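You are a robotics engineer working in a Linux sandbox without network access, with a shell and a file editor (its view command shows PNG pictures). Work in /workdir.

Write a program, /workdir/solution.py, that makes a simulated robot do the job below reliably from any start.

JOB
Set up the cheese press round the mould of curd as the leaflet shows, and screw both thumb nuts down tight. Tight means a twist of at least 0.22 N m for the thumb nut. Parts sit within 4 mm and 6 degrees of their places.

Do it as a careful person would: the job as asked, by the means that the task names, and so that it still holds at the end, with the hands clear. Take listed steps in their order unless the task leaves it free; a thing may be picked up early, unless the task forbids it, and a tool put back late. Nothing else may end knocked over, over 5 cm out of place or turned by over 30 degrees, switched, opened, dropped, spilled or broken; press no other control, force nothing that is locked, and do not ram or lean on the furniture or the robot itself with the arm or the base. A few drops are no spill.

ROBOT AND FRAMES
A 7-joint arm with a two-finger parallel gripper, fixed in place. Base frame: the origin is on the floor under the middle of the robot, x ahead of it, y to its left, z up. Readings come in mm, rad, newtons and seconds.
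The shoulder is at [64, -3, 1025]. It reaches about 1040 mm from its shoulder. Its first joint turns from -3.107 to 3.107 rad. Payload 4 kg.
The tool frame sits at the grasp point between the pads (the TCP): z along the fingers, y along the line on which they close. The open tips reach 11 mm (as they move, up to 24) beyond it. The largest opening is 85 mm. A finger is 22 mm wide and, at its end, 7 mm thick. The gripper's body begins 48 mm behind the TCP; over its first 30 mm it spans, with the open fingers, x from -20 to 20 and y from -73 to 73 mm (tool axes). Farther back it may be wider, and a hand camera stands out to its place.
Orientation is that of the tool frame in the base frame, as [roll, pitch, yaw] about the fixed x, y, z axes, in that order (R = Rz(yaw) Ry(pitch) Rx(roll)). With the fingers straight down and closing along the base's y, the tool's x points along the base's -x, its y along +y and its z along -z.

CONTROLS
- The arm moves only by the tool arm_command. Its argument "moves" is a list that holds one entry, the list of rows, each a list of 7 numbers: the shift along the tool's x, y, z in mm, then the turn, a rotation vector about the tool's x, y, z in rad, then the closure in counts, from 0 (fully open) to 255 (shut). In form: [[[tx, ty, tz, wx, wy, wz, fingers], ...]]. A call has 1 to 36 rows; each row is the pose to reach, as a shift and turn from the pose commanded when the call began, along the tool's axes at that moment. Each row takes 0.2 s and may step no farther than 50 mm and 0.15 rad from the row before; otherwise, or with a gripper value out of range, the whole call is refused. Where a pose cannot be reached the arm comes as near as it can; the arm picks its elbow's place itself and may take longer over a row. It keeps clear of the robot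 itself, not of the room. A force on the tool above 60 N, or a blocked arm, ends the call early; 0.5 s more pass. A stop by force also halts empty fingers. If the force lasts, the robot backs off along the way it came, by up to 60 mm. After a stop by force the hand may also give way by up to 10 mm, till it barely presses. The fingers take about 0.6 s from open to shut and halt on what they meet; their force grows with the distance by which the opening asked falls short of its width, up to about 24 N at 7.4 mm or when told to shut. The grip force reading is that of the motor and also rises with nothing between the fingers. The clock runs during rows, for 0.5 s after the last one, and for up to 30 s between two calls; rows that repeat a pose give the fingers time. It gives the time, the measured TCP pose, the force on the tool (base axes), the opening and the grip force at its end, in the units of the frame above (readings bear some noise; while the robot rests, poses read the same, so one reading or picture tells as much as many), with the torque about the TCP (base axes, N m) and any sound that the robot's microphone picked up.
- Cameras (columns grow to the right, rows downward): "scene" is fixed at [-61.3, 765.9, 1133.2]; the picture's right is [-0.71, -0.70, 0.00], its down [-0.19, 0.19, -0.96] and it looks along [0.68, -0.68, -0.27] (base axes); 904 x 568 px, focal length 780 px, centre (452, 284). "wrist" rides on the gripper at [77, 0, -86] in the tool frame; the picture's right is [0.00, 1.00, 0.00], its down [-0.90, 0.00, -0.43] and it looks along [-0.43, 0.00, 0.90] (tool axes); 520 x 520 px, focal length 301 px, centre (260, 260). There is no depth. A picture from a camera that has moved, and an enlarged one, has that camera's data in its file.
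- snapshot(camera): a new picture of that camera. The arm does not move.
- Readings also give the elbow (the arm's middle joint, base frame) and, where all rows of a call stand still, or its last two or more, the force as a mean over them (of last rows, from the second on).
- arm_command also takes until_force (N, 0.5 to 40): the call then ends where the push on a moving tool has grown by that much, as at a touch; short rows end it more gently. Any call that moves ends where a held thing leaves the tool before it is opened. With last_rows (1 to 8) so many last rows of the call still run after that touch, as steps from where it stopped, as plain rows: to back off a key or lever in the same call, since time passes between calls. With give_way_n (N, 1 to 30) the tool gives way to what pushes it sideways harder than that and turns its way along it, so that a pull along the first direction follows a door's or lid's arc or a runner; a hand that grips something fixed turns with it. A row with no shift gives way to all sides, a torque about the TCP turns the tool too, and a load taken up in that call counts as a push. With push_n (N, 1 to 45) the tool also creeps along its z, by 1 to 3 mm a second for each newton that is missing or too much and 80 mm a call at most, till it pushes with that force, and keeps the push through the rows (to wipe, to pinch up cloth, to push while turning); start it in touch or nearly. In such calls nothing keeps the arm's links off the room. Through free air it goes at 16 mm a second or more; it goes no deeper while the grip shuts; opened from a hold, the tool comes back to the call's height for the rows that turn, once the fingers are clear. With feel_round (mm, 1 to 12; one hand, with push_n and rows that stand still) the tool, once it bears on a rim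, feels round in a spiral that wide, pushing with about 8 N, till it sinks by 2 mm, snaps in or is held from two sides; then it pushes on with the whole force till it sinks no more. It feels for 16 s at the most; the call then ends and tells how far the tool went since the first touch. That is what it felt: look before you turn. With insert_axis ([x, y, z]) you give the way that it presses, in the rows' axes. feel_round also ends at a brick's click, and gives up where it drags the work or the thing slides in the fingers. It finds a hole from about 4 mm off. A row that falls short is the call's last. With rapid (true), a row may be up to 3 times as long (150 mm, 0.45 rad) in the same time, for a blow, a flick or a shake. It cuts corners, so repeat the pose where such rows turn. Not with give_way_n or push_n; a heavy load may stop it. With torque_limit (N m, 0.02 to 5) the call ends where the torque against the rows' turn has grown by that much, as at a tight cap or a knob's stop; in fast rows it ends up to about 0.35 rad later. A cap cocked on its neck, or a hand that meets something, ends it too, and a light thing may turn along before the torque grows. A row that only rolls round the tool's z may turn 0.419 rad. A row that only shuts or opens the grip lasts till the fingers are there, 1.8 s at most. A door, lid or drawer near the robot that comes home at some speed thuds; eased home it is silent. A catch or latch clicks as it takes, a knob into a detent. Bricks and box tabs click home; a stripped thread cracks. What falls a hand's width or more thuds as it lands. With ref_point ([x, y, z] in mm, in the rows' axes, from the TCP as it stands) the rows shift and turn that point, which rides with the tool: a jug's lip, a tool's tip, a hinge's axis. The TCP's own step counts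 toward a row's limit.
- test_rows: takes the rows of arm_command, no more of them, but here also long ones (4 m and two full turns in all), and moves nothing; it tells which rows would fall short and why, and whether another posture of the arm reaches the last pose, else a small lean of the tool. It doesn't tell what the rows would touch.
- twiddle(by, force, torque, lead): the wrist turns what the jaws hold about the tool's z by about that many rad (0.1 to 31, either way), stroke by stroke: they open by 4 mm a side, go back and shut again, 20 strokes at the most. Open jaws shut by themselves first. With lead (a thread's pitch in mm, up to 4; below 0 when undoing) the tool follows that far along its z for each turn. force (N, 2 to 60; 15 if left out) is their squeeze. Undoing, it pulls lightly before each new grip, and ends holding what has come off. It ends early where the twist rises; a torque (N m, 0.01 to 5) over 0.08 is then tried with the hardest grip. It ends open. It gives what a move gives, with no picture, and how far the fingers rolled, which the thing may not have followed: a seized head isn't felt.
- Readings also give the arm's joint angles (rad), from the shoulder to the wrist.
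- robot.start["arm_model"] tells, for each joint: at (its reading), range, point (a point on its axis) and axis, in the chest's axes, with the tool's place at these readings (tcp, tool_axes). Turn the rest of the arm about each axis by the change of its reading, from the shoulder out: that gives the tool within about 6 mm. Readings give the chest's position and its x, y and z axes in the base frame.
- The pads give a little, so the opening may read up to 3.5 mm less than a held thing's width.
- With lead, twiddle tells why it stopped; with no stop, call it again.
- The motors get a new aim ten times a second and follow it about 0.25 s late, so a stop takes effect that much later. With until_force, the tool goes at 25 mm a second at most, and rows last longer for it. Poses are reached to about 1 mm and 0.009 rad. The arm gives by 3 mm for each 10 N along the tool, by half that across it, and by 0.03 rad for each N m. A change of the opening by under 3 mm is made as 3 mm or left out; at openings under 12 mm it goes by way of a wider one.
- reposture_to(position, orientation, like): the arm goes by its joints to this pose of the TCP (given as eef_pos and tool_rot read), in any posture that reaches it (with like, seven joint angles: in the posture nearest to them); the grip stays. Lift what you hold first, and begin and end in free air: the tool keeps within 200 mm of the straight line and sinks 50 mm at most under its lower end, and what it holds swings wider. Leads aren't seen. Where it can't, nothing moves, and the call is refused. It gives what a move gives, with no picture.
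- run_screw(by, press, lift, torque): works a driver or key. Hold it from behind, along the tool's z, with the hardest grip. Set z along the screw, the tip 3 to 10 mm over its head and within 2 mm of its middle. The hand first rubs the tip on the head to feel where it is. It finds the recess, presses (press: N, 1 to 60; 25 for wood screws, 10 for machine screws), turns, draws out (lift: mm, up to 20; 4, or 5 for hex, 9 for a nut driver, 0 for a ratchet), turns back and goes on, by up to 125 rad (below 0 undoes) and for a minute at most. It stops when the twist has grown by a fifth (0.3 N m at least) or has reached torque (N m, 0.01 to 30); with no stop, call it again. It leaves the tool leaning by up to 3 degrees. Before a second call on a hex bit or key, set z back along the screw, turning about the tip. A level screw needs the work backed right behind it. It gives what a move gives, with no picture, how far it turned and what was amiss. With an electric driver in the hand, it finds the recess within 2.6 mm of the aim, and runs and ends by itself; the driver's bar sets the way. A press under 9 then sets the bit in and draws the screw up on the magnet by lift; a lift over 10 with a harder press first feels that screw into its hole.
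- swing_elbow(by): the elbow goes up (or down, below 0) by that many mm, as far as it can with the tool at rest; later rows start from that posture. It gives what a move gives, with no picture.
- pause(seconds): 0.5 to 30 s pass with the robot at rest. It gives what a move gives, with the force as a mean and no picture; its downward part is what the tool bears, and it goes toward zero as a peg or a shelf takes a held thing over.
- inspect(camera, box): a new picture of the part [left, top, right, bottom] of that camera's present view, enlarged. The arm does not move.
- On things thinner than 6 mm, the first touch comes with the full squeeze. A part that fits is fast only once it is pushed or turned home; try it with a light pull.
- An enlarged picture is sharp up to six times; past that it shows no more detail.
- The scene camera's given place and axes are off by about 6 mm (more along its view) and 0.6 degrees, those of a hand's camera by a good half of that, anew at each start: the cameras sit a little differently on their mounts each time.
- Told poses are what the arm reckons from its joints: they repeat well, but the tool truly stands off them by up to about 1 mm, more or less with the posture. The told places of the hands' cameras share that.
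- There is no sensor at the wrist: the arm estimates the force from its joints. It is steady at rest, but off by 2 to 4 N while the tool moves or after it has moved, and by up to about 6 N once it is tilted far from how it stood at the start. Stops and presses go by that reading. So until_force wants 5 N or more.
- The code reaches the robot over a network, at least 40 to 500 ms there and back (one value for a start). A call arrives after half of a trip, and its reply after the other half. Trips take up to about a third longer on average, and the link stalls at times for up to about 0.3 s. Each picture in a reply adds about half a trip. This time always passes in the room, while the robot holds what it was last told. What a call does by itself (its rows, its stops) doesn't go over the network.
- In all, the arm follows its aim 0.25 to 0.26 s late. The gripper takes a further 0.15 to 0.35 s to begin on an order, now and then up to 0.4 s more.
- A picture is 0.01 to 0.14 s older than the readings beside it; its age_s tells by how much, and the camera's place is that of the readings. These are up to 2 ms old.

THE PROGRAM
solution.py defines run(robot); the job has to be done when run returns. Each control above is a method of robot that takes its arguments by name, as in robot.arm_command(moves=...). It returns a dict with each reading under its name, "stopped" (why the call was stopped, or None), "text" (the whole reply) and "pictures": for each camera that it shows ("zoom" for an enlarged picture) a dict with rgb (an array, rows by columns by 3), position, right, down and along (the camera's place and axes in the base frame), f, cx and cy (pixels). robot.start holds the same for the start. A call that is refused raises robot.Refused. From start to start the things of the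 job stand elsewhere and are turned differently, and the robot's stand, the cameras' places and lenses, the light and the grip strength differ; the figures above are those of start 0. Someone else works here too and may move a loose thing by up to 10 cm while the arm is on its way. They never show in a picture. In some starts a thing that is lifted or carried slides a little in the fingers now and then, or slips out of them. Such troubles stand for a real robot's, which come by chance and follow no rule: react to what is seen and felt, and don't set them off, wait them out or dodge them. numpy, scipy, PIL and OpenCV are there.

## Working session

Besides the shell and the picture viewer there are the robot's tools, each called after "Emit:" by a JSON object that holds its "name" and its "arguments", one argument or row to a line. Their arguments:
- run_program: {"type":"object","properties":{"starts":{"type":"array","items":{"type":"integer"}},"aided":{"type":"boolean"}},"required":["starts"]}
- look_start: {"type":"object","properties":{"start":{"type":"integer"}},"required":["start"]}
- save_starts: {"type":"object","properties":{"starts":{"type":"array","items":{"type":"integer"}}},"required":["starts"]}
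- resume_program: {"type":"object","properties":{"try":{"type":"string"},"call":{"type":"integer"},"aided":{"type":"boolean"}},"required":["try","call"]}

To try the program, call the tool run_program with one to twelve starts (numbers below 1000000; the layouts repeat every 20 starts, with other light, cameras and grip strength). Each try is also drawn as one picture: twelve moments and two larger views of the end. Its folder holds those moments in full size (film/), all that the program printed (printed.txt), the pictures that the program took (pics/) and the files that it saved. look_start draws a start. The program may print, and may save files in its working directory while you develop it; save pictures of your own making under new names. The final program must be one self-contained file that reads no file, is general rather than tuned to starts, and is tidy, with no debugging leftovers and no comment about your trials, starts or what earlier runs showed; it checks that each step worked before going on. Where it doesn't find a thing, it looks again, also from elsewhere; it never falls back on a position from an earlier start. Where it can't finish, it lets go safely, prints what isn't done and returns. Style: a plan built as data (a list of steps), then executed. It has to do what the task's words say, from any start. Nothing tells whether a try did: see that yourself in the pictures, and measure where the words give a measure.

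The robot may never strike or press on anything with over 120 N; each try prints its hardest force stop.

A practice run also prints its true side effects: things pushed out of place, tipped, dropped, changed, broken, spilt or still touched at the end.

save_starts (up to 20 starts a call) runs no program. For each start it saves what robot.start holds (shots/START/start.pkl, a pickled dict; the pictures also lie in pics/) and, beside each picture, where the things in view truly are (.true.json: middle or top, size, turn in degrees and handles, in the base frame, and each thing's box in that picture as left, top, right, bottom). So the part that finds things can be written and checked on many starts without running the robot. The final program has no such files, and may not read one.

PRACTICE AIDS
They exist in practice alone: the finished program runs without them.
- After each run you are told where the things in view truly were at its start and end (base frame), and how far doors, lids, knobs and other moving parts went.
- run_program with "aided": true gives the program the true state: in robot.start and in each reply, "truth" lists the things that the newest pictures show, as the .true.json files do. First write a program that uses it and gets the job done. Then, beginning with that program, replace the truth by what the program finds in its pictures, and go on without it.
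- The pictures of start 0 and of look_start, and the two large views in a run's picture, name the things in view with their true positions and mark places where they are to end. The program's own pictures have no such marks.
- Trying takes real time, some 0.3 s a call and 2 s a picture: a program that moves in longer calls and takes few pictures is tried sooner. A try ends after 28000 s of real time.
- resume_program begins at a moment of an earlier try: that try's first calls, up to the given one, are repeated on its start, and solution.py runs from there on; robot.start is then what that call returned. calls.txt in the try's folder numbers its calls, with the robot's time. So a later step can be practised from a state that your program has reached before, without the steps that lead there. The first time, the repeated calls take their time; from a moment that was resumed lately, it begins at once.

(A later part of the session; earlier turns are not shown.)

```bash
cd /workdir/dev && cat p3_arm.py
```

```text
# ---------------------------------------------------------------- the arm

SHOULDER = np.array([60.0, 0.0, 1025.0])
UPPER_ARM, FOREARM, HAND = 420.8, 314.4, 309.5
JITTER = np.diag([0.4] * 3 + [0.003] * 3) ** 2      # scatter of the reached pose about the commanded one


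class Lost(Trouble):
    """The part has left the fingers."""


def attitude(heading, lean=0.0):
    """Fingers down, the camera's side facing `heading`, the fingers leant towards that side."""
    return turn(heading * Z) @ np.diag([1.0, -1.0, -1.0]) @ turn(lean * Y)


def heading_of(tool):
    return bearing(np.cross(Z, tool.R[:, 1]))


def azimuth(point):
    return bearing(point - SHOULDER)


def roll_of(tool):
    """About the angle of the arm's last joint."""
    return wrap(heading_of(tool) - azimuth(tool.p))


def spare_reach(tool):
    """How far this pose lies inside what the arm reaches with its upper arm leaning forward."""
    way = tool.p - HAND * tool.R[:, 2] - SHOULDER
    span = np.linalg.norm(way)
    corner = np.arccos(np.clip((span ** 2 + UPPER_ARM ** 2 - FOREARM ** 2) / (2 * span * UPPER_ARM), -1, 1))
    slant = np.arccos(way[2] / span) - corner
    elbow = UPPER_ARM * (direction(bearing(way)) * np.sin(slant) + Z * np.cos(slant))
    bend = np.arccos(np.clip(unit(way - elbow) @ tool.R[:, 2], -1, 1))
    return min(729 - span, span - 265, 200 * min(1.98 - bend, bend - 0.3, slant - 0.1))


def within_reach(tool):
    """The pose, drawn in or pushed out as far as the arm needs."""
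    outward = direction(azimuth(tool.p))
    way = outward if (tool.p - HAND * tool.R[:, 2] - SHOULDER) @ outward < 400 else -outward
    poses = (tool.shifted(way * s) for s in range(0, 400, 3))
    return next((pose for pose in poses if spare_reach(pose) >= 0), tool)


def line(start, end, step):
    """Poses from `start` to `end`; the hand turns the way round that its last joint allows."""
    sweep = azimuth(end.p) + roll_of(end) - azimuth(start.p) - roll_of(start)
    sweep = wrap(sweep) if abs(wrap(sweep)) < 0.3 else sweep
    bend = turn_vector((turn(sweep * Z) @ start.R).T @ end.R)
    rows = max(np.linalg.norm(end.p - start.p) / step, (abs(sweep) + np.linalg.norm(bend)) / 0.13, 1)
    return [Pose(start.p + k * (end.p - start.p), turn(k * sweep * Z) @ start.R @ turn(k * bend))
            for k in np.linspace(0, 1, int(np.ceil(rows - 0.02)) + 1)[1:]]


def thinned(start, poses, step):
    """As few of the poses as keep the rows within this step."""
    kept = [start]
    for pose, following in zip(poses, poses[1:]):
        if len(line(kept[-1], following, step)) > 1:
            kept += line(kept[-1], pose, step)
    return kept[1:] + line(kept[-1], poses[-1], step)


class Arm:
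    """Moves the tool and the fingers, and takes pictures."""

    def __init__(self, robot):
        self.robot, self.opening, self.camera_seat = robot, 85.0, HERE
        self.held_width = None
        self.take_up(robot.start)
        first = View(robot.start["pictures"]["wrist"], self.tool, self.width, HERE)
        self.mount = self.tool.inverse() @ first.told
        self.focus, self.side = first.f, len(first.rgb)

    def read(self, reply):
        self.reply, self.width = reply, reply["grip_width"]
        R = Rotation.from_euler("xyz", reply["tool_rot"]).as_matrix()
        self.tool = Pose(np.array(reply["eef_pos"], float), R)

    def take_up(self, reply):
        """Goes on from a pose that was not commanded here."""
        self.read(reply)
        self.aim, self.aim_doubt = self.tool, JITTER

    def follow(self, poses, guard=None):
        """Runs through these poses. With a guard, in N, it stops at a touch and then returns True."""
        options = {"until_force": guard} if guard else {}
        poses = [pose for a, b in zip([self.aim, *poses], poses) for pose in line(a, b, 45)]
        for first in range(0, len(poses), 22):
            stretch = [self.aim, *poses[first:first + 22]]
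            steps = [self.aim.inverse() @ pose for pose in stretch[1:]]
            rows = [[*s.p.tolist(), *turn_vector(s.R).tolist(), 3 * (85 - self.opening)] for s in steps]
            reply = self.robot.arm_command(moves=[rows], **options)
            self.read(reply)
            touched = bool(guard) and "as much as was asked" in (reply["stopped"] or "")
            fault = reply["stopped"] or "out of reach" in reply["text"] and "out of reach"
            if touched:
                passed = [p for a, b in zip(stretch, stretch[1:]) for p in line(a, b, 0.2)]
                self.aim = min(passed, key=lambda pose: np.linalg.norm(pose.p - self.tool.p))
                self.aim_doubt = self.aim_doubt + JITTER / 2
            elif fault:
                self.take_up(reply)
            else:
                self.settle(stretch[-1])
            if self.held_width and self.width < min(self.held_width / 2, 8):
                self.held_width = None
                raise Lost("the part slipped out of the fingers")
            if touched:
                return True
            if fault:
                raise Trouble("the arm stopped: " + fault)
        return False

    def settle(self, aim):
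        """Keeps track of the commanded pose, about which the readings scatter, with a Kalman filter."""
        carry = np.eye(6)
        carry[:3, 3:] = np.cross(np.eye(3), aim.p - self.aim.p).T
        doubt = carry @ self.aim_doubt @ carry.T + JITTER / 100
        gain = doubt @ np.linalg.inv(doubt + JITTER) * (np.linalg.norm(self.reply["wrist_force"]) < 6)
        off = gain @ np.r_[self.tool.p - aim.p, turn_vector(self.tool.R @ aim.R.T)]
        self.aim, self.aim_doubt = Pose(aim.p + off[:3], turn(off[3:]) @ aim.R), doubt - gain @ doubt

    def move(self, goal, step=25.0, guard=None):
        return self.follow(line(self.aim, goal, step), guard)

    def rise(self, by):
        self.follow([within_reach(pose) for pose in line(self.aim, self.aim.shifted(by * Z), 11)])

    def roll(self, by, step=0.13):
        """Turns the tool about its own axis, clockwise as seen from the wrist."""
        angles = np.linspace(0, by, int(abs(by) / step) + 2)[1:]
        self.follow([self.aim @ Pose(0 * Z, turn(angle * Z)) for angle in angles])

    def unwind(self, limit=2.2):
        """Turns the last joint away from its stops."""
        angle = self.reply["joint angles"][6]
        if abs(angle) > limit:
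            self.roll(angle - np.sign(angle) * (limit - 0.3))

    def straighten(self):
        """Brings the elbow and the wrist back to their plain posture. It wants free air."""
        joints = self.reply["joint angles"]
        if abs(joints[2]) > 0.7 or abs(joints[4]) > 1.4:
            like = [azimuth(self.tool.p), 0.2, 0.0, 1.5, 0.0, 1.0, float(roll_of(self.tool))]
            with suppress(self.robot.Refused):
                self.take_up(self.robot.reposture_to(position=self.reply["eef_pos"],
                                                     orientation=self.reply["tool_rot"], like=like))

    def fingers(self, opening):
        self.opening, self.held_width = float(opening), None
        for _ in range(3):
            before = self.width
            self.follow([self.aim])
            if abs(self.width - opening) < 1.5 or abs(self.width - before) < 0.5:
                break

    def look(self, point=None, radius=None):
        """The whole picture, or an enlarged one of a ball round this point."""
        if point is None:
            picture = self.robot.snapshot(camera="wrist")["pictures"]["wrist"]
        else:
            x, y, z = (self.tool @ self.mount @ self.camera_seat).into(point)
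            half = np.clip(radius * self.focus * np.linalg.norm([x, y, z]) / z ** 2, self.side / 12, self.side / 2)
            middle = np.clip(np.array([x, y]) / z * self.focus + self.side / 2, half, self.side - half)
            box = [*np.int32(middle - half).tolist(), *(np.int32(middle - half) + int(2 * half)).tolist()]
            picture = self.robot.inspect(camera="wrist", box=box)["pictures"]["zoom"]
        return View(picture, self.tool, self.width, self.camera_seat)
```

```bash
cd /workdir/dev && cat p4_bench.py
```

```text
# ---------------------------------------------------------------- the table and what is on it

# The loose parts and their numbers, those that are easiest to tell first.
KIT = {"follower": 1, "dark bar": 1, "pale bar": 1, "mould": 1, "pan": 1, "block": 1,
       "nut": 2, "seat": 2, "post": 1, "spring": 2}
# Rows from which the table is looked over, as x, heading and the stops in y. The sets take turns.
SURVEYS = [[(370, 0, (-400, -230, -60, 110, 280, 450)), (630, 0, (390, 210, 30, -150, -330)), (570, -1.6, (-270, -170))],
           [(440, 0, (-310, -140, 30, 200, 370, 530)), (690, 0, (290, 120, -50, -220))]]


def sideways(thing, reach):
    """The doubt about a thing that stands level, and may be off by so much."""
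    return [reach, reach, 0, 0, 0, 0 if thing.shape.round else reach / 170]


class Bench:
    """Knows where everything stands, and takes the hand past it."""

    def __init__(self, arm):
        self.arm = arm
        self.press, self.loose = {}, []         # parts that are in place, by name, and the others
        self.held, self.hold = None, None       # the part in the fingers, and its pose in the tool frame
        self.clutter = None                     # points on the things that are no parts
        self.phantoms = []                      # what a closer look showed not to be there
        self.white = None                       # the colour of the table top
        self.ground = np.empty((0, 2))          # points that are known to lie on the table top
        self.surveys = itertools.cycle(SURVEYS)

    @property
    def things(self):
        return [*self.press.values(), *self.loose]

    def rate(self, views, thing):
        return rate(views, thing, self.things + [self.held] * bool(self.held), self.white)

    def fit(self, views, group, doubt, frame=None):
        fit(views, group, self.things + [self.held] * bool(self.held), doubt, frame)

    def obstacles(self, without=None):
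        """Points on everything but the table, each with the distance to keep from it."""
        hulls = np.vstack([t.pose.out(t.shape.hull) for t in self.things if t is not without])
        clutter = np.empty((0, 3)) if self.clutter is None else self.clutter
        return np.vstack([hulls, clutter]), np.r_[np.zeros(len(hulls)), 0.15 * (clutter[:, 2] - TABLE)]

    def gaps(self, tool, opening, obstacles, load=()):
        """The distance to the obstacles from each piece of the hand and of its load."""
        P, margins = tool.into(obstacles[0]), obstacles[1]
        near = (np.hypot(P[:, 0], P[:, 1]) < 170) & (P[:, 2] < 140)
        P, margins = P[near], margins[near]
        pieces = [*finger_boxes(opening), *WRIST_BOXES, *load]
        return np.array([np.min(piece.distance(P) - margins, initial=40) for piece in pieces])

    def travel(self, goal):
        """Takes the hand to a pose, going over whatever is in the way."""
        start, obstacles, best = self.arm.aim, self.obstacles(), (-np.inf, None)
        load = [Thing(self.held.kind, self.hold)] if self.held else []

        def room(pose):
            """Straight over the two ends the hand goes exactly, and needs less of a gap."""
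            aside = min(np.hypot(*(pose.p - t.p)[:2]) + 70 * np.linalg.norm(pose.R - t.R) for t in (start, goal))
            return self.gaps(pose, self.arm.width, obstacles, load).min() + max(17 - aside / 2, 0)

        for level in np.arange(0, 360, 30) + max(start.p[2], goal.p[2]):
            stops = [start, *(Pose(at_height(t.p, level), t.R) for t in (start, goal)), goal]
            legs = [[within_reach(pose) for pose in line(a, b, 12)] for a, b in zip(stops, stops[1:])]
            merit = min(22, *map(room, itertools.chain(*legs)))
            if merit > best[0] + 2:
                best = merit, legs
            if merit >= 20 or level > 1130:
                break
        if best[0] < 8:
            raise Trouble("there is no free way for the hand")
        for leg in best[1]:
            if np.abs(np.r_[leg[-1].p - self.arm.aim.p, 50 * (leg[-1].R - self.arm.aim.R).ravel()]).max() > 1:
                self.arm.follow(thinned(self.arm.aim, leg, 28 if self.held else 42))

    def view_from(self, point, heading, lean, distance):
        """Takes the camera to look at this point."""
        R = attitude(heading, lean)
        tool = Pose(point - R @ (self.arm.mount.p + distance * unit(Z - 0.15 * X)), R)
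        obstacles = self.obstacles()
        poses = (within_reach(tool.shifted(up * Z)) for up in range(0, 300, 15))
        self.travel(next((p for p in poses if self.gaps(p, self.arm.width, obstacles).min() > 22), tool))

    def survey(self):
        """Looks over the whole table and notes the parts that are not yet in place."""
        arm, views, pairs = self.arm, [], []
        arm.rise(max(1090 - arm.aim.p[2], 0))
        arm.fingers(85)
        for x, heading, stops in next(self.surveys):
            wide = []
            for y in stops:
                arm.move(Pose(np.array([x, y, 1090.0]), attitude(heading, 0.44)), 40)
                arm.straighten()
                views.append(arm.look(arm.tool.p + 140 * direction(heading) - 350 * Z, 210))
                wide += [arm.look()] if self.clutter is None else []
            pairs += zip(wide, wide[1:])
        self.loose = []
        if self.press:
            self.follow_press(views)
        else:
            self.white = np.median(np.vstack([v.log[::4, ::4].reshape(-1, 3) for v in views]), 0)
            self.find_press(views)
        if pairs:
            for view in itertools.chain(*pairs):
                view.camera = view.told @ arm.camera_seat
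            self.clutter = standing(dense(np.vstack([stereo(*pair) for pair in pairs])))
        chart = Map(views, self.white)
        for kind, number in KIT.items():
            number -= sum(t.kind == kind for t in self.press.values())
            for part in self.candidates(chart, kind) if number else []:
                if number and self.has_room(part):
                    self.loose.append(part)
                    number -= 1
            self.clutter = self.clutter[np.min([t.distance(self.clutter) for t in self.things], 0) > 22]
        self.clutter = standing(self.clutter)
        self.ground = np.vstack([self.ground, *(t.pose.out(t.shape.hull)[:, :2] for t in self.things)])

    def free_spots(self, part):
        """Places among the other things where the part could stand, the nearest first."""
        others, ground = self.obstacles(without=part), Delaunay(self.ground)
        offsets = sorted(itertools.product(range(-200, 201, 20), repeat=2), key=np.linalg.norm)
        for offset in offsets:
            spot = Thing(part.kind, Pose(at_height(part.pose.p[:2] + offset, TABLE), part.pose.R))
            on_table = (ground.find_simplex(spot.pose.out(part.shape.hull)[:, :2]) >= 0).mean() > 0.8
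            if on_table and (spot.distance(others[0]) - others[1]).min() > 22:
                yield spot.pose

    def has_room(self, part):
        """Whether a part can stand here: not inside another one, nor under anything else."""
        over = np.empty((0, 3)) if self.clutter is None else self.clutter
        over = over[over[:, 2] > TABLE + part.shape.height + 20]
        return (all(t.distance(part.pose.out(part.shape.hull)).min() > -3 for t in self.things)
                and (np.linalg.norm((over - part.middle)[:, :2], axis=1) < 25).sum() < 6
                and all(t.kind != part.kind or np.linalg.norm(t.middle - part.middle) > 8 for t in self.phantoms))

    def candidates(self, chart, kind):
        """Parts of this kind that the pictures show, the likeliest first."""
        scores = {}
        for guess in itertools.islice(filter(self.has_room, chart.guesses(kind, 40)), 7):
            self.fit(chart.views, [guess], sideways(guess, 11 if guess.shape.radius > 50 else 5))
            rating = self.rate(chart.views, guess)
            if rating.edges > (0.3 if kind == "spring" else 0.48) and rating.colour > 0.2:
                scores[guess] = rating.edges * min(rating.colour, 0.35)
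        return sorted(scores, key=scores.get, reverse=True)

    def find_press(self, views):
        """Finds the base and its rods, and calibrates the camera on them."""
        base = next(iter(self.candidates(Map(views, self.white), "base")), None)
        if base is None:
            raise Trouble("the base of the press was not found")
        group = [base] + [Thing("rod", base.pose @ HERE.shifted(x * X + 38 * Z)) for x in RODS]
        self.press = dict(zip(("base", "rod 1", "rod 2"), group))
        views = list(views)
        for swing in (-1.6, 0, 1.6):
            self.view_from(base.pose.p + 60 * Z, azimuth(base.pose.p) + swing, 0.05, 380)
            views.append(self.arm.look(base.pose.p + 70 * Z, 170))
        for size in (1.0, 0.4):
            fit(views, group, [], sideways(base, 10 * size), camera_doubt=size * np.repeat([5, 0.01], 3))
        self.arm.camera_seat = views[0].told.inverse() @ views[0].camera

    def follow_press(self, views):
        """Follows the press, with all that is on it, in case it has been shifted."""
        base = self.press["base"]
        before = base.pose
        self.fit(views, [base], sideways(base, 5))
        if self.rate(views, base).edges < 0.45:
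            guesses = list(Map(views, self.white).guesses("base", 5))
            for guess in guesses:
                fit(views, [guess], [], sideways(guess, 8))
            pose = max([base, *guesses], key=lambda t: rate(views, t, [], self.white).edges).pose
            base.pose = pose if pose.R[:, 0] @ before.R[:, 0] > 0 else pose @ Pose(0 * Z, turn(np.pi * Z))
        for thing in self.press.values():
            if thing is not base:
                thing.pose = base.pose @ before.inverse() @ thing.pose

    def view_press(self):
        """A picture of the press from the front."""
        base = self.press["base"].pose
        ahead = bearing(base.R[:, 1] * np.sign(base.R[:, 1] @ direction(azimuth(base.p))))
        self.view_from(base.p + 130 * Z, ahead, 0.65, 295)
        self.arm.straighten()
        view = self.arm.look(base.p + 120 * Z, 150)
        self.follow_press([view])
        return view
```

```bash
cd /workdir/dev && cat p5_steps.py
```

```text
# ---------------------------------------------------------------- the work

# How a part is held: the opening to come with, its width, the heights on the part between
# which the pads bear, and how far from the part's axis they do.
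Grip = namedtuple("Grip", "opening width low high offset", defaults=(0.0,))
GRIPS = {
    "pan": Grip(14, 3, 10.2, 18, 59),
    "mould": Grip(16, 4, 53, 72, 43.5),
    "follower": Grip(32, 18, 11, 26),
    "block": Grip(52, 40, 22, 40),
    "dark bar": Grip(44, 34, 2.5, 18),
    "post": Grip(32, 18, 62, 85),
    "seat": Grip(40, 28, 2.5, 10),
    "spring": Grip(32, 18, 14, 36),
    "pale bar": Grip(42, 34, 2.5, 16),
    "nut": Grip(48, 35, 8, 20),
}
LEANS = (0.0, 0.1, -0.1, 0.18, 0.25, 0.33, 0.42, -0.18, -0.25)
HOVER = 85.0                # height over the grip from which a part is looked at
SIGHT = 35.0                # height over the first touch from which its place is looked at
TOUCH = 7.0                 # force at which a move ends, in N
PITCH = 1.25                # of the rods' thread
ATTEMPTS = 5                # at each step
TIGHT = 0.35                # twist to which the nuts are turned, in N m
# Shifts and turns with which a part is tried that did not go in at once.
NUDGES = [(0, 0, 0)] * 3 + [(0, 0.5, 0.006), (0, -0.5, -0.006), (0, 0.5, -0.006), (0, -0.5, 0.006),
                            (1.2, 0, 0), (-1.2, 0, 0), (0, 1.5, 0), (0, -1.5, 0)]


def grip_pose(kind, lean, side=0):
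    """The pose of the tool in the frame of an upright part."""
    grip, R = GRIPS[kind], attitude(0, lean)
    middle = (grip.low + grip.high) / 2
    beyond = (middle - grip.low - 11 * abs(np.sin(lean))) / np.cos(lean)
    return Pose(side * grip.offset * Y + middle * Z + (beyond - fingertip(grip.width)) * R[:, 2], R)


def spun(pose, angle):
    return pose @ Pose(np.zeros(3), turn(angle * Z))


class Fitter:
    """Takes parts up, puts them in place and screws the nuts down."""

    def __init__(self, robot):
        self.arm = Arm(robot)
        self.bench = Bench(self.arm)
        self.origin = None                      # where the held part was taken from

    def best_spin(self, kind, pose, grip, above, obstacles):
        """The best turn of a grip about the axis of a part in this pose, and what it costs."""
        options = [(np.inf, 0.0)]
        for angle in np.arange(0, 2 * np.pi, np.pi / 12 if SHAPES[kind].round else np.pi):
            tool = spun(pose, angle) @ grip
            spare = min(spare_reach(tool), spare_reach(tool.shifted(above * Z)))
            if spare > 0 and abs(roll_of(tool)) < 2.4:
                gaps = self.bench.gaps(tool, GRIPS[kind].opening, obstacles)
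                fingers, wrist = np.split(gaps, [-len(WRIST_BOXES)])
                crowding = np.exp(-fingers / 4).sum() + 4 * np.exp(-wrist / 8).sum()
                if gaps.min() > -0.5:
                    options.append((crowding + 0.5 * np.exp(-spare / 15) + 0.05 * roll_of(tool) ** 2, angle))
        return min(options)

    def plan_grip(self, part, goal, above, leans=LEANS):
        """A grip that serves both where the part stands and where it is to go, with its turns there."""
        obstacles, options = self.bench.obstacles(without=part), []
        for lean, side in itertools.product(leans, (1, -1) if GRIPS[part.kind].offset else (0,)):
            grip = grip_pose(part.kind, lean, side)
            cost, spin = self.best_spin(part.kind, part.pose, grip, HOVER, obstacles)
            goal_cost, goal_spin = self.best_spin(part.kind, goal, grip, above, obstacles)
            options.append((cost + goal_cost + abs(lean) * (6 if side else 1), grip, spin, goal_spin))
        cost, *plan = min(options, key=lambda option: option[0])
        return plan if cost < np.inf else None

    def confirm(self, view, part, reach):
        """Fits a loose part to a close picture, and checks that it is still there."""
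        self.bench.fit([view], [part], sideways(part, reach))
        rating = self.bench.rate([view], part)
        if rating.edges < 0.4 or rating.colour < 0.15:
            self.bench.phantoms = [*self.bench.phantoms[-3:], part]
            raise Trouble(f"the {part.kind} is not where it was seen")

    def pick(self, part, grip, spin):
        arm, bench, size = self.arm, self.bench, GRIPS[part.kind]
        part.pose = spun(part.pose, spin)
        arm.fingers(size.opening)
        bench.travel((part.pose @ grip).shifted(HOVER * Z))
        view = arm.look()
        self.confirm(view, part, 6)
        for other in bench.loose:
            rating = bench.rate([view], other)
            if np.linalg.norm(other.middle - part.middle) < 200 and rating.seen > 0.3 and rating.edges < 0.12:
                raise Trouble(f"the {other.kind} has been moved")
        arm.move((part.pose @ grip).shifted(HOVER * Z))
        if arm.move(part.pose @ grip, 5, TOUCH):
            raise Trouble(f"the fingers met something at the {part.kind}")
        self.confirm(arm.look(part.middle, part.shape.radius + 8), part, 3)
        if np.linalg.norm((part.pose @ grip).p - arm.tool.p) > 1:
            arm.move(part.pose @ grip)
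        arm.fingers(0)
        if not max(size.width - 4, 1.5) < arm.width < size.width + 3:
            arm.fingers(size.opening)
            raise Trouble(f"the fingers missed the {part.kind}")
        ideal, seen = grip.inverse(), arm.tool.inverse() @ part.pose
        bench.hold = Pose(np.array([seen.p[0], ideal.p[1], seen.p[2]]), ideal.R)
        bench.held, arm.held_width, self.origin = part, arm.width, part.pose
        bench.loose.remove(part)
        arm.rise(8)

    def let_go(self, rise):
        """Eases off, opens the fingers and lifts them away."""
        arm = self.arm
        if arm.tool.p[2] > arm.aim.p[2] + 1.2:
            arm.move(Pose(at_height(arm.aim.p, arm.tool.p[2] - 0.3), arm.aim.R))
        arm.fingers(GRIPS[self.bench.held.kind].opening)
        self.bench.held = None
        arm.rise(rise)

    def set_down(self, pose):
        """Stands the held part on the table."""
        part, tool = self.bench.held, pose @ self.bench.hold.inverse()
        self.bench.travel(tool.shifted(8 * Z))
        self.arm.move(within_reach(tool.shifted(-2 * Z)), 1.5, TOUCH)
        self.let_go(40)
        part.pose = pose
        self.bench.loose.append(part)

    def relocate(self, part, serves):
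        """Moves a part to the nearest free spot that `serves` accepts."""
        for spot in itertools.islice(self.bench.free_spots(part), 40):
            plan = serves(spot) and self.plan_grip(part, spot, 10)
            if plan:
                self.pick(part, *plan[:2])
                return self.set_down(spun(spot, plan[2]))
        raise Trouble(f"the {part.kind} cannot be reached")

    def goal_of(self, step, guides=None):
        """Where the step's part is to end: as near the middle of the press as its guides let it."""
        press = self.bench.press
        middle = np.mean([t.pose.p for t in guides or map(press.get, step.guides)], 0)
        inward = at_height(press["base"].pose.p - middle, 0)
        middle = middle + unit(inward) * min(np.linalg.norm(inward), step.play)
        return Pose(at_height(middle, press[step.support].pose.p[2] + step.rise), press["base"].pose.R)

    def measure_hold(self):
        """Measures how the part sits in the fingers. Returns the picture and how far the part had slid."""
        arm, bench, part = self.arm, self.bench, self.bench.held
        part.pose = before = arm.tool @ bench.hold
        view = arm.look(part.pose.p - 10 * Z, part.shape.radius + 32)
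        doubt = [12, 2.5, 6, 0.12, 0.1, 0] if GRIPS[part.kind].offset else [6, 1.5, 6, 0.01, 0.1, 0.008]
        bench.fit([view], [part], doubt, arm.tool @ HERE.shifted(15 * Z))
        if bench.rate([view], part).edges < 0.4:
            raise Trouble(f"the {part.kind} sits badly in the fingers")
        bench.hold = arm.tool.inverse() @ part.pose
        return view, (part.pose.out(part.shape.hull) - before.out(part.shape.hull))[:, 2].max()

    def measure_goal(self, step):
        """Measures the held part and its place from one pose of the hand, and returns the place."""
        arm, bench, part = self.arm, self.bench, self.bench.held
        view, _ = self.measure_hold()
        bench.fit([view], list(bench.press.values()), [4, 4, 0, 0, 0, 0 if part.shape.round else 0.01])
        guides = [Thing(t.kind, t.pose) for t in map(bench.press.get, step.guides)]
        others = [part, *(t for name, t in bench.press.items() if name not in step.guides)]
        clearness = bench.rate([view], bench.press["base"]).edges
        if not part.shape.round:
            tip = max((rod.pose.out(rod.shape.height * Z) for rod in guides), key=lambda p: p @ arm.tool.R[:, 0])
            view = arm.look(tip + 10 * Z, 30)
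        closer = [Thing(t.kind, t.pose) for t in guides]
        fit([view], closer, others, [1.5, 1.5, 0, 0, 0, 0])
        if max(rate([view], guide, others, bench.white).edges for guide in closer) > 0.35:
            return self.goal_of(step, closer)
        if clearness < 0.4:
            raise Trouble(f"the place of the {part.kind} is not where it was seen")
        return self.goal_of(step)

    def sight(self, step, spin):
        """Holds the part over its place, a little aside where it would hide it, and measures."""
        goal = spun(self.goal_of(step), spin)
        tool = (goal @ self.bench.hold.inverse()).shifted((step.entry + SIGHT) * Z)
        if not self.bench.held.shape.round:
            tool = tool.shifted(-35 * goal.R[:, 1] * np.sign(goal.R[:, 1] @ direction(azimuth(goal.p))))
        elif "rod" in step.guides[0]:
            tool = tool.shifted(-20 * direction(heading_of(tool)))
        self.bench.travel(tool)
        return self.measure_goal(step)

    def lower(self, step, goal):
        """Lowers the held part from just over its place. Returns whether it went all the way."""
        arm, bench, part = self.arm, self.bench, self.bench.held
        tool = goal @ bench.hold.inverse()
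        if bench.gaps(tool, arm.width, bench.obstacles()).min() < -1.5:
            raise Trouble(f"the {part.kind} sits badly in the fingers")
        arm.move(tool.shifted((step.entry + 6) * Z), 10)
        if step.entry > 20:
            if arm.move(tool.shifted((step.entry - 7) * Z), 1.0, TOUCH):
                return False
            if not part.shape.round and self.measure_hold()[1] > 2:
                return False
        near = tool.shifted(min(step.entry + 6, 12) * Z)
        arm.follow(line(arm.aim, near, 4) + line(near, tool.shifted(step.end * Z), 1.2), TOUCH)
        return arm.tool.p[2] - tool.p[2] < min(step.entry / 2 + 1, 4)

    def insert(self, step, spin):
        """Brings the held part into its place, trying round it where it does not go in at once."""
        arm, bench = self.arm, self.bench
        for attempt, (x, y, yaw) in enumerate(NUDGES):
            if attempt < 2:
                goal = self.sight(step, spin)
            if not bench.held.shape.round:
                arm.move((spun(goal, spin) @ bench.hold.inverse()).shifted((step.entry + 6) * Z), 10)
                goal = self.measure_goal(step)
            size = 2 if bench.held.shape.round else 1
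            if self.lower(step, spun(goal.shifted(size * goal.R @ [x, y, 0]), spin + yaw)):
                return spun(goal, spin)
            lift = goal.p[2] + step.entry + 10 - (arm.aim @ bench.hold).p[2]
            if arm.move(within_reach(arm.aim.shifted(lift * Z)), 3, TOUCH):
                return spun(goal, spin)         # its guides hold it already
        raise Trouble(f"the {step.name} does not go into its place")

    def put(self, step):
        """Puts one part in place and checks that it is there."""
        bench = self.bench
        goal = self.goal_of(step)
        parts = [t for t in bench.loose if t.kind == step.kind]
        if not parts:
            raise Trouble(f"the {step.name} was not found")
        part = min(parts, key=lambda t: np.linalg.norm(t.middle - goal.p))

        def plan_from(pose):
            before, part.pose = part.pose, pose
            plan = self.plan_grip(part, goal, step.entry + 7, LEANS[:3] if step.kind == "pan" else LEANS)
            part.pose = before
            return plan

        if not plan_from(part.pose):
            self.relocate(part, plan_from)
        grip, spin, goal_spin = plan_from(part.pose)
        self.pick(part, grip, spin)
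        part.pose = self.insert(step, goal_spin)
        self.let_go(max(step.entry + 10, 35))
        bench.press[step.name] = part
        view = bench.view_press()
        seen = Thing(part.kind, part.pose)
        fit([view], [seen], [t for t in bench.things if t is not part], [2, 2, 8, 0.06, 0.06, 0])
        rating = rate([view], seen, [t for t in bench.things if t is not part], bench.white)
        if rating.edges < 0.3 or not -10 < seen.pose.p[2] - part.pose.p[2] < 6:
            del bench.press[step.name]
            raise Trouble(f"the {step.name} did not stay in its place")

    def nut_heights(self, names):
        view, heights = self.bench.view_press(), {}
        for name in names:
            nut = self.bench.press[name]
            self.bench.fit([view], [nut], [0, 0, 6, 0, 0, 0])
            heights[name] = nut.pose.p[2]
        return heights

    def turn_nut(self, nut):
        """Turns a nut down by a few turns. Returns whether it has stopped at the full twist."""
        arm, bench = self.arm, self.bench
        upright = Pose(nut.pose.p, turn(azimuth(nut.pose.p) * Z))
        grips = (grip_pose("nut", lean) for lean in np.arange(0, 0.2, 0.01))
        grip = next((g for g in grips if spare_reach(upright @ g) > 0), None)
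        if grip is None:
            raise Trouble("a nut cannot be reached")
        arm.fingers(GRIPS["nut"].opening)
        bench.travel(within_reach((upright @ grip).shifted(45 * Z)))
        view = arm.look(nut.middle, 40)
        bench.fit([view], [nut], [3, 3, 0, 0, 0, 0])
        if bench.rate([view], nut).edges < 0.35:
            raise Trouble("a nut is not on its rod")
        tool = Pose(nut.pose.p, upright.R) @ grip
        arm.move(within_reach(tool.shifted(16 * Z)), 10)
        if arm.move(tool, 3, TOUCH):
            raise Trouble("the fingers met something at a nut")
        reply = arm.robot.twiddle(by=15.0, lead=PITCH, torque=TIGHT)
        arm.take_up(reply)
        arm.opening = arm.width
        stop = reply["stopped"] or ""
        tight = "rose to the torque" in stop or any(float(x) >= 0.3 for x in re.findall(r"about ([\d.]+) N m", stop))
        if tight:                               # a last stroke, as a new grip can ease the nut off its seat
            arm.unwind()
            arm.fingers(0)
            arm.roll(0.65, 0.07)
            arm.fingers(GRIPS["nut"].opening)
        arm.rise(45)
        arm.unwind()
        return tight

    def tighten(self, step):
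        """Screws the nuts down by turns, till each has twice in a row stood the full twist."""
        seat = self.bench.press[step.support].pose.p[2] + step.rise
        stops = dict.fromkeys(step.nuts, 0)
        for _ in range(20):
            heights = self.nut_heights(step.nuts)
            if min(stops.values()) >= 2:
                break
            name = min(step.nuts, key=lambda nut: (stops[nut], -heights[nut]))
            stops[name] = stops[name] + 1 if self.turn_nut(self.bench.press[name]) else 0
        if min(stops.values()) < 2 or max(heights.values()) > seat + 3:
            raise Trouble("the nuts are not down tight")

    def recover(self):
        """Frees the hand and looks over the table anew."""
        if self.bench.held and self.arm.held_width:
            self.set_down(self.origin)
        self.bench.held = None
        self.arm.unwind()
        self.bench.survey()


# A part goes `rise` over the foot of its support, centred on its guides to within `play`. It
# first meets them `entry` over that place, and is let go at a touch or else at `end` over it.
Put = namedtuple("Put", "name kind guides support rise entry play end", defaults=(0.0, -4.0))
Tighten = namedtuple("Tighten", "name nuts support rise")
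PLAN = [
    Put("pan", "pan", ["base"], "base", 26, 6),
    Put("mould", "mould", ["pan"], "pan", 4, 5, play=0.5),
    Put("follower", "follower", ["mould"], "mould", 49, 23, play=1.0),
    Put("block", "block", ["follower"], "follower", 8, 18, play=0.3),
    Put("dark bar", "dark bar", ["rod 1", "rod 2"], "block", 40, 90),
    Put("post", "post", ["dark bar"], "dark bar", 8, 10),
    Put("seat 1", "seat", ["rod 1"], "dark bar", 18, 72, end=1.2),
    Put("seat 2", "seat", ["rod 2"], "dark bar", 18, 72, end=1.0),
    Put("spring 1", "spring", ["rod 1"], "seat 1", 10, 62, end=1.2),
    Put("spring 2", "spring", ["rod 2"], "seat 2", 10, 62, end=1.2),
    Put("pale bar", "pale bar", ["rod 1", "rod 2"], "spring 1", 36, 28),
    Put("nut 1", "nut", ["rod 1"], "rod 1", 176, 4),
    Put("nut 2", "nut", ["rod 2"], "rod 2", 176, 4),
    Tighten("tightening of the nuts", ["nut 1", "nut 2"], "pale bar", 16),
]


def run(robot):
    fitter, steps, failures = Fitter(robot), list(PLAN), 0
    while steps and failures < ATTEMPTS:
        step = steps[0]
        try:
            if failures or not fitter.bench.press:
                fitter.recover()
            (fitter.put if isinstance(step, Put) else fitter.tighten)(step)
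            steps, failures = steps[1:], 0
        except (Trouble, robot.Refused) as trouble:
            print(f"{step.name}: {trouble}")
            failures += 1
    if steps:
        print("Not done:", ", ".join(step.name for step in steps))
    else:
        print("The press is set up and both nuts are tight.")
```

```bash
cd /workdir/dev && cat d_log.py sm.py showfit.py t15.py t26.py core.py; ls /workdir /workdir/dev; ls /workdir/* -d; nproc
```

```text
# ======== development logging (not part of the final program)
import pickle,time,traceback,sys
_L=open('log.txt','w'); _J=open('joints.txt','w'); _S=dict(arm=None,n=0,truth={},fits=[],step='')
np.set_printoptions(precision=1,suppress=True,linewidth=200,floatmode='fixed')
def log(*a):
    arm=_S['arm']; print(f"[{arm.reply['time_s'] if arm else 0:6.1f} c{_S['n']}]",*a,file=_L,flush=True)
class _Robot:
    def __init__(s,r): s._r=r; s.start=r.start; s.Refused=r.Refused
    def __getattr__(s,name):
        def call(**k):
            d=getattr(s._r,name)(**k); _S['n']+=1
            if name in('arm_command','twiddle','reposture_to'): print(_S['n'],name,_S['step'],d['eef_pos'],d['joint angles'],d['wrist_force'],d['grip_width'],file=_J,flush=True)
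            if name=='reposture_to' or 'out of reach' in d['text']: log('  ',name,d['joint angles'],[l for l in d['text'].split('\n') if 'out of reach' in l])
            if d.get('truth'): _S['truth']=d['truth']
            if name=='twiddle': log('twiddle',k,d['fingers rolled'],d.get('strokes'),d['stopped'],d['eef_pos'],d['wrist_force'],d['joint angles'][6])
            elif d.get('stopped'): log('  stop',d['stopped'][:70],d['eef_pos'],'F',d['wrist_force'],'w',d['grip_width'])
            for l in d['text'].split('\n'):
                if 'sound' in l or 'hear' in l: log('  SOUND',l[:100])
            return d
        return call
_TK={'base':'press base','post':'post','pan':'pan','mould':'mould','follower':'disc','block':'block','dark bar':'dark','pale bar':'pale','seat':'seat','spring':'coil','nut':'nut'}
def _true(t):
    c=[x for x in _S['truth'] if _TK.get(t.kind,'??') in x['name']]
    if not c: return ''
    x=min(c,key=lambda x:np.linalg.norm(x['centre']-t.middle)); d=t.middle-x['centre']
    return f"err{d if t.kind!='base' else d[:2]} tilt{x['tilt']}"
_fit=fit
def fit(views,group,others,doubt,frame=None,**k):
    axes=frame.R if frame else np.eye(3)
    b=[t.pose for t in group]; rec=None
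    if len(views)==1:
        v=views[0]; rec=dict(call=_S['n'],step=_S['step'],who=sys._getframe(1+(sys._getframe(1).f_code.co_name=='fit')).f_code.co_name,cam=(v.camera.p,v.camera.R),tool=(v.tool.p,v.tool.R),w=_S['arm'].width,f=v.f,c=v.centre,
            jpg=cv2.imencode('.jpg',v.rgb,[1,96])[1],group=[(t.kind,t.pose.p,t.pose.R) for t in group],others=[(t.kind,t.pose.p,t.pose.R) for t in others if t not in group],doubt=doubt,frame=frame and (frame.p,frame.R),truth=_S['truth'])
    _fit(views,group,others,doubt,frame,**k)
    if rec:
        rec['after']=[(t.kind,t.pose.p,t.pose.R) for t in group]; _S['fits'].append(rec); t=group[0]
        r=[rate(views,g,others,_S['fitter'].bench.white) for g in group[:2]]
        log(f"  fit#{len(_S['fits'])-1}",rec['who'],t.kind,'moved',(t.middle-b[0].out(Z*t.shape.height/2))@axes,'deg',np.degrees(Rotation.from_matrix(t.pose.R@b[0].R.T).as_rotvec()@axes),*[f'{x.edges:.2f}/{x.colour:.2f}/{x.seen:.2f}' for x in r],_true(t))
def _wrap(cls,name,before=None,after=None):
    f=getattr(cls,name)
    def g(s,*a,**k):
        if before: before(s,*a,**k)
        try: r=f(s,*a,**k)
        except Trouble as e:
            if not hasattr(e,'told'): e.told=1; log('TROUBLE',name,e)
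            raise
        if after: after(s,r,*a,**k)
        return r
    setattr(cls,name,g)
def _step(s,step): _S['step']=step.name; log('==',step.name); _dump()
def _dump():
    b=_S['fitter'].bench; a=_S['arm']
    pickle.dump(dict(fits=_S['fits'],white=b.white,clutter=b.clutter,seat=(a.camera_seat.p,a.camera_seat.R),things=[(t.kind,t.pose.p,t.pose.R) for t in b.things]),open('log.pkl','wb'))
_wrap(Fitter,'__init__',after=lambda s,r,*a:_S.update(arm=s.arm,fitter=s))
_wrap(Fitter,'put',_step); _wrap(Fitter,'tighten',_step)
_wrap(Fitter,'pick',lambda s,part,grip,spin:log('  grip lean',round(float(np.arcsin(grip.R[2,0])),2),'roll',round(roll_of(spun(part.pose,spin)@grip),1),'at',part.pose.p[:2]))
_wrap(Fitter,'set_down',lambda s,pose:log('  set down at',pose.p)); _wrap(Fitter,'lower',after=lambda s,r,*a:r or log('  BLOCKED'))
_wrap(Fitter,'insert',after=lambda s,r,step,spin:log('  IN dz',round((s.arm.tool@s.bench.hold).p[2]-r.p[2],1),'aim',round((s.arm.aim@s.bench.hold).p[2]-r.p[2],1),'xy',((s.arm.tool@s.bench.hold).p-r.p)[:2],'F',s.arm.reply['wrist_force'],'w',s.arm.width))
_wrap(Fitter,'nut_heights',after=lambda s,r,*a:log('  heights',{k:round(float(v),1) for k,v in r.items()}))
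_wrap(Bench,'survey',after=lambda s,r:log('survey',len(s.loose),'clutter',len(s.clutter),'missing',[k for k,n in KIT.items() if sum(t.kind==k for t in s.things)!=n]))
_run=run
def run(robot):
    t0=time.time()
    try: _run(_Robot(robot))
    except BaseException: log(traceback.format_exc()[-500:]); print(traceback.format_exc()[-60:])
    _dump(); log('real',round(time.time()-t0))
#!/usr/bin/env python3
"""compact summary of runs: sm.py 015 [starts]"""
import sys,glob,re
run=sys.argv[1]
dirs=sorted(glob.glob(f'/workdir/runs/{run}_start*'),key=lambda d:int(d.split('start')[1]))
if len(sys.argv)>2: dirs=[d for d in dirs if d.split('start')[1] in sys.argv[2:]]
for d in dirs:
    try: L=open(d+'/log.txt').read().split('\n')
    except FileNotFoundError: print(d,'no log'); continue
    out=[];step='';tw=[];rep=0;blocked={}
    for l in L:
        m=re.match(r'\[ *([\d.]+) c(\d+)\] *(.*)',l)
        if not m:
            if l.strip(): out.append('    '+l[:160])
            continue
        t,c,s=m.groups()
        if s.startswith('=='): step=s[3:]
        elif s.startswith('BLOCKED'): blocked[step]=blocked.get(step,0)+1
        elif s.startswith('reposture_to') and s.endswith('[]'): rep+=1
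        elif s.startswith('twiddle'):
            x=re.search(r'\} ([-\d.]+) \S+ (.*?) \[',s); tw.append(f"{float(x[1]):.1f}"+('T' if 'rose to' in x[2] else '' if x[2]=='None' else '?'))
        elif s.startswith('stop') and 'as much as' in s: pass
        elif s.startswith('fit#'):
            x=re.search(r'(fit#\d+) (\w+) (.*) moved \[(.*?)\] deg \[(.*?)\] ([\d.]+)/([\d.]+)',s)
            mv=[abs(float(v)) for v in x[4].split()]; dg=[abs(float(v)) for v in x[5].split()]
            if x[2]=='measure_hold' and (max(mv)>3.5 or max(dg)>3.5) or x[2]=='confirm' and (max(mv)>2.5 or float(x[6])<.5) or x[2]=='put' and (float(x[6])<.5 or max(mv)>4.5 or max(dg)>4.5) or x[2]=='follow_press' and max(mv)>2.5:
                out.append(f'  c{c} {step}: {s[:120]}')
        elif s.startswith(('IN dz','grip lean','heights','survey 13 ')): pass
        elif s.startswith('real'): out.append(f'  end {t}s c{c} {s}')
        else: out.append(f'  c{c} {step}: {s[:150]}')
    print(d.split('/')[-1],'blocked',blocked,'repost',rep,'tw',' '.join(tw)); print('\n'.join(out))
import sys; sys.path.insert(0,'/workdir/dev')
from core import *
def rec_view(r):
    rgb=cv2.imdecode(r['jpg'],1); R=r['cam'][1]
    pic=dict(rgb=rgb,f=r['f'],cx=r['c'][0],cy=r['c'][1],position=r['cam'][0],right=R[:,0],down=R[:,1],along=R[:,2])
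    return View(pic,Pose(*r['tool']),r['w'],HERE)
def TT(l): return [Thing(k,Pose(p,R)) for k,p,R in l]
def load(run): return pickle.load(open(f'/workdir/runs/{run}/log.pkl','rb'))
if __name__=='__main__':
    ims=[]; w=int(sys.argv[2])
    for a in sys.argv[3:]:
        run,ns=a.split(':'); L=load(run)
        for n in ns.split(','):
            raw=n.endswith('r'); n=int(n.rstrip('r'))
            r=L['fits'][n]; v=rec_view(r)
            ims.append(overlay(v,[] if raw else TT(r['after']),TT(r['others']),text=f"{run} {n} {r['step']}"))
    sheet(ims,'/workdir/v/f.png',int(sys.argv[1]),w)
from showfit import *
class FakeArm:
    pass
def bench_of(run,upto):
    L=load(run); f=Fitter.__new__(Fitter); f.arm=FakeArm(); b=f.bench=Bench(f.arm); T=TT(L['things']); b.clutter=L['clutter']; b.white=L['white']
    names=['base','rod 1','rod 2']+[s.name for s in PLAN[:upto]]
    b.press=dict(zip(names,T)); b.loose=T[len(names):]; return f,b,L
if __name__=='__main__':
  for run,n in(('012_start3',9),('012_start6',8)):
    f,b,L=bench_of(run,n); step=PLAN[n]; goal=f.goal_of(step); print(step.name,goal.p,[(t.kind,t.pose.p[:2]) for t in b.loose])
    for part in [t for t in b.loose if t.kind=='spring']:
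      ob=b.obstacles(without=part)
      for lean in LEANS:
        g=grip_pose('spring',lean); print('  ',lean,f.best_spin('spring',part.pose,g,HOVER,ob),f.best_spin('spring',goal,g,69,ob),b.gaps(spun(goal,0)@g,32,ob).round())
  f,b,L=bench_of('012_start14',1); step=PLAN[1]; goal=f.goal_of(step); r=L['fits'][-1]; part=TT(r['after'])[0]
  g,s0,s1=f.plan_grip(part,goal,12); tool=(spun(goal,s1)@g).shifted(40*Z); print(tool.p,goal.p,heading_of(tool))
  load_=[Thing('mould',g.inverse())]; ob=b.obstacles()
  for z in range(890,1150,20):
    t=within_reach(Pose(at_height(tool.p,z),tool.R)); print(z,t.p,b.gaps(t,5,ob,load_).round())
from t15 import *
f,b,L=bench_of('022_start28',0); b.ground=np.vstack([t.pose.out(t.shape.hull)[:,:2] for t in b.things])
step=PLAN[0]; goal=f.goal_of(step); part=[t for t in b.loose if t.kind=='pan'][0]; ob=b.obstacles(without=part)
for lean in LEANS:
  print(lean,[(round(float(f.best_spin('pan',part.pose,grip_pose('pan',lean,s),HOVER,ob)[0]),1),round(float(f.best_spin('pan',goal,grip_pose('pan',lean,s),13,ob)[0]),1)) for s in(1,-1)])
S=list(b.free_spots(part)); print(len(S),[tuple(np.int32(s.p[:2]).tolist()) for s in S[:40]])
im=np.full((1100,800,3),255,np.uint8)
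for p in b.clutter: cv2.circle(im,(int(p[0])-200,int(680-p[1])),2,(0,0,int(min(255,p[2]-740))),-1)
for t in b.things:
  for p in t.pose.out(t.shape.hull): cv2.circle(im,(int(p[0])-200,int(680-p[1])),1,(0,150,0),-1)
for s in S: cv2.circle(im,(int(s.p[0])-200,int(680-s.p[1])),3,(255,0,0),-1)
sc=cv2.imread('/workdir/runs/022_start28/pics/000_scene.png'); sc=cv2.resize(sc,None,fx=1.1*700/568/1.1,fy=700/568)
cv2.imwrite('/workdir/v/f.png',np.hstack([cv2.resize(im,(509,700)),sc[:700,:900]]))
import glob
for f in sorted(glob.glob('/workdir/dev/p[0-9]_*.py')): exec(compile(open(f).read(),f,'exec'))
import data,vis,pickle,time
from sheet import sheet
def mkview(c,w=85,tool=None,seat=HERE):
    R=np.array([c['right'],c['down'],c['along']]).T
    if tool is None:
        al=np.array([-.4305,0,.9026]); ri=np.array([0,1.,0]); M=Pose(np.array([76.7,0,-86.4]),np.array([ri,np.cross(al,ri),al]).T)
        tool=Pose(c['position'],R)@M.inverse()
    return View(c,tool,w,seat)
NAMES={'dark':'dark bar','pale':'pale bar'}
def true_things(s):
    out=[]
    for k,v in data.truth(s).items():
        k=NAMES.get(k,k)
        if k in SHAPES:
            for t in v: out.append(Thing(k,Pose(at_height(t['centre'],740),turn(Z*np.radians(t['yaw'])))))
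    return out
def overlay(v,things,others=(),scale=1,text=''):
    im=cv2.resize(v.rgb[:,:,::-1].copy(),None,fx=scale,fy=scale,interpolation=cv2.INTER_CUBIC)
    for t in things:
        P,T=v.edges_of([t],[*things,*others])
        for q in v.project(P): cv2.circle(im,tuple(np.int32((q*scale-.5)*16)),int(14*max(1,scale*.6)),(0,255,0),-1,cv2.LINE_AA,4)
    if text: cv2.putText(im,text,(3,18*scale),0,.6*scale,(0,255,255),scale)
    return im
np.set_printoptions(precision=2,suppress=True,linewidth=170)
/workdir:
__pycache__
dev
pics
runs
shots
solution.py
start0
v

/workdir/dev:
build.sh
c1.py
core.py
d_log.py
d_probe.py
d_servo.py
d_survey.py
d_torque.py
data.py
lib0.py
lib1.py
m1.py
m2.py
old_p2.txt
p1_shapes.py
p2_vision.py
p3_arm.py
p4_bench.py
p5_steps.py
sheet.py
showfit.py
sm.py
t1.py
t10.py
t11.py
t12.py
t13.py
t14.py
t15.py
t16.py
t17.py
t18.py
t19.py
t2.py
t20.py
t21.py
t22.py
t23.py
t24.py
t25.py
t26.py
t3.py
t4.py
t5.py
t6.py
t7.py
t8.py
t9.py
vis.py
/workdir/__pycache__
/workdir/dev
/workdir/pics
/workdir/runs
/workdir/shots
/workdir/solution.py
/workdir/start0
/workdir/v
2
```

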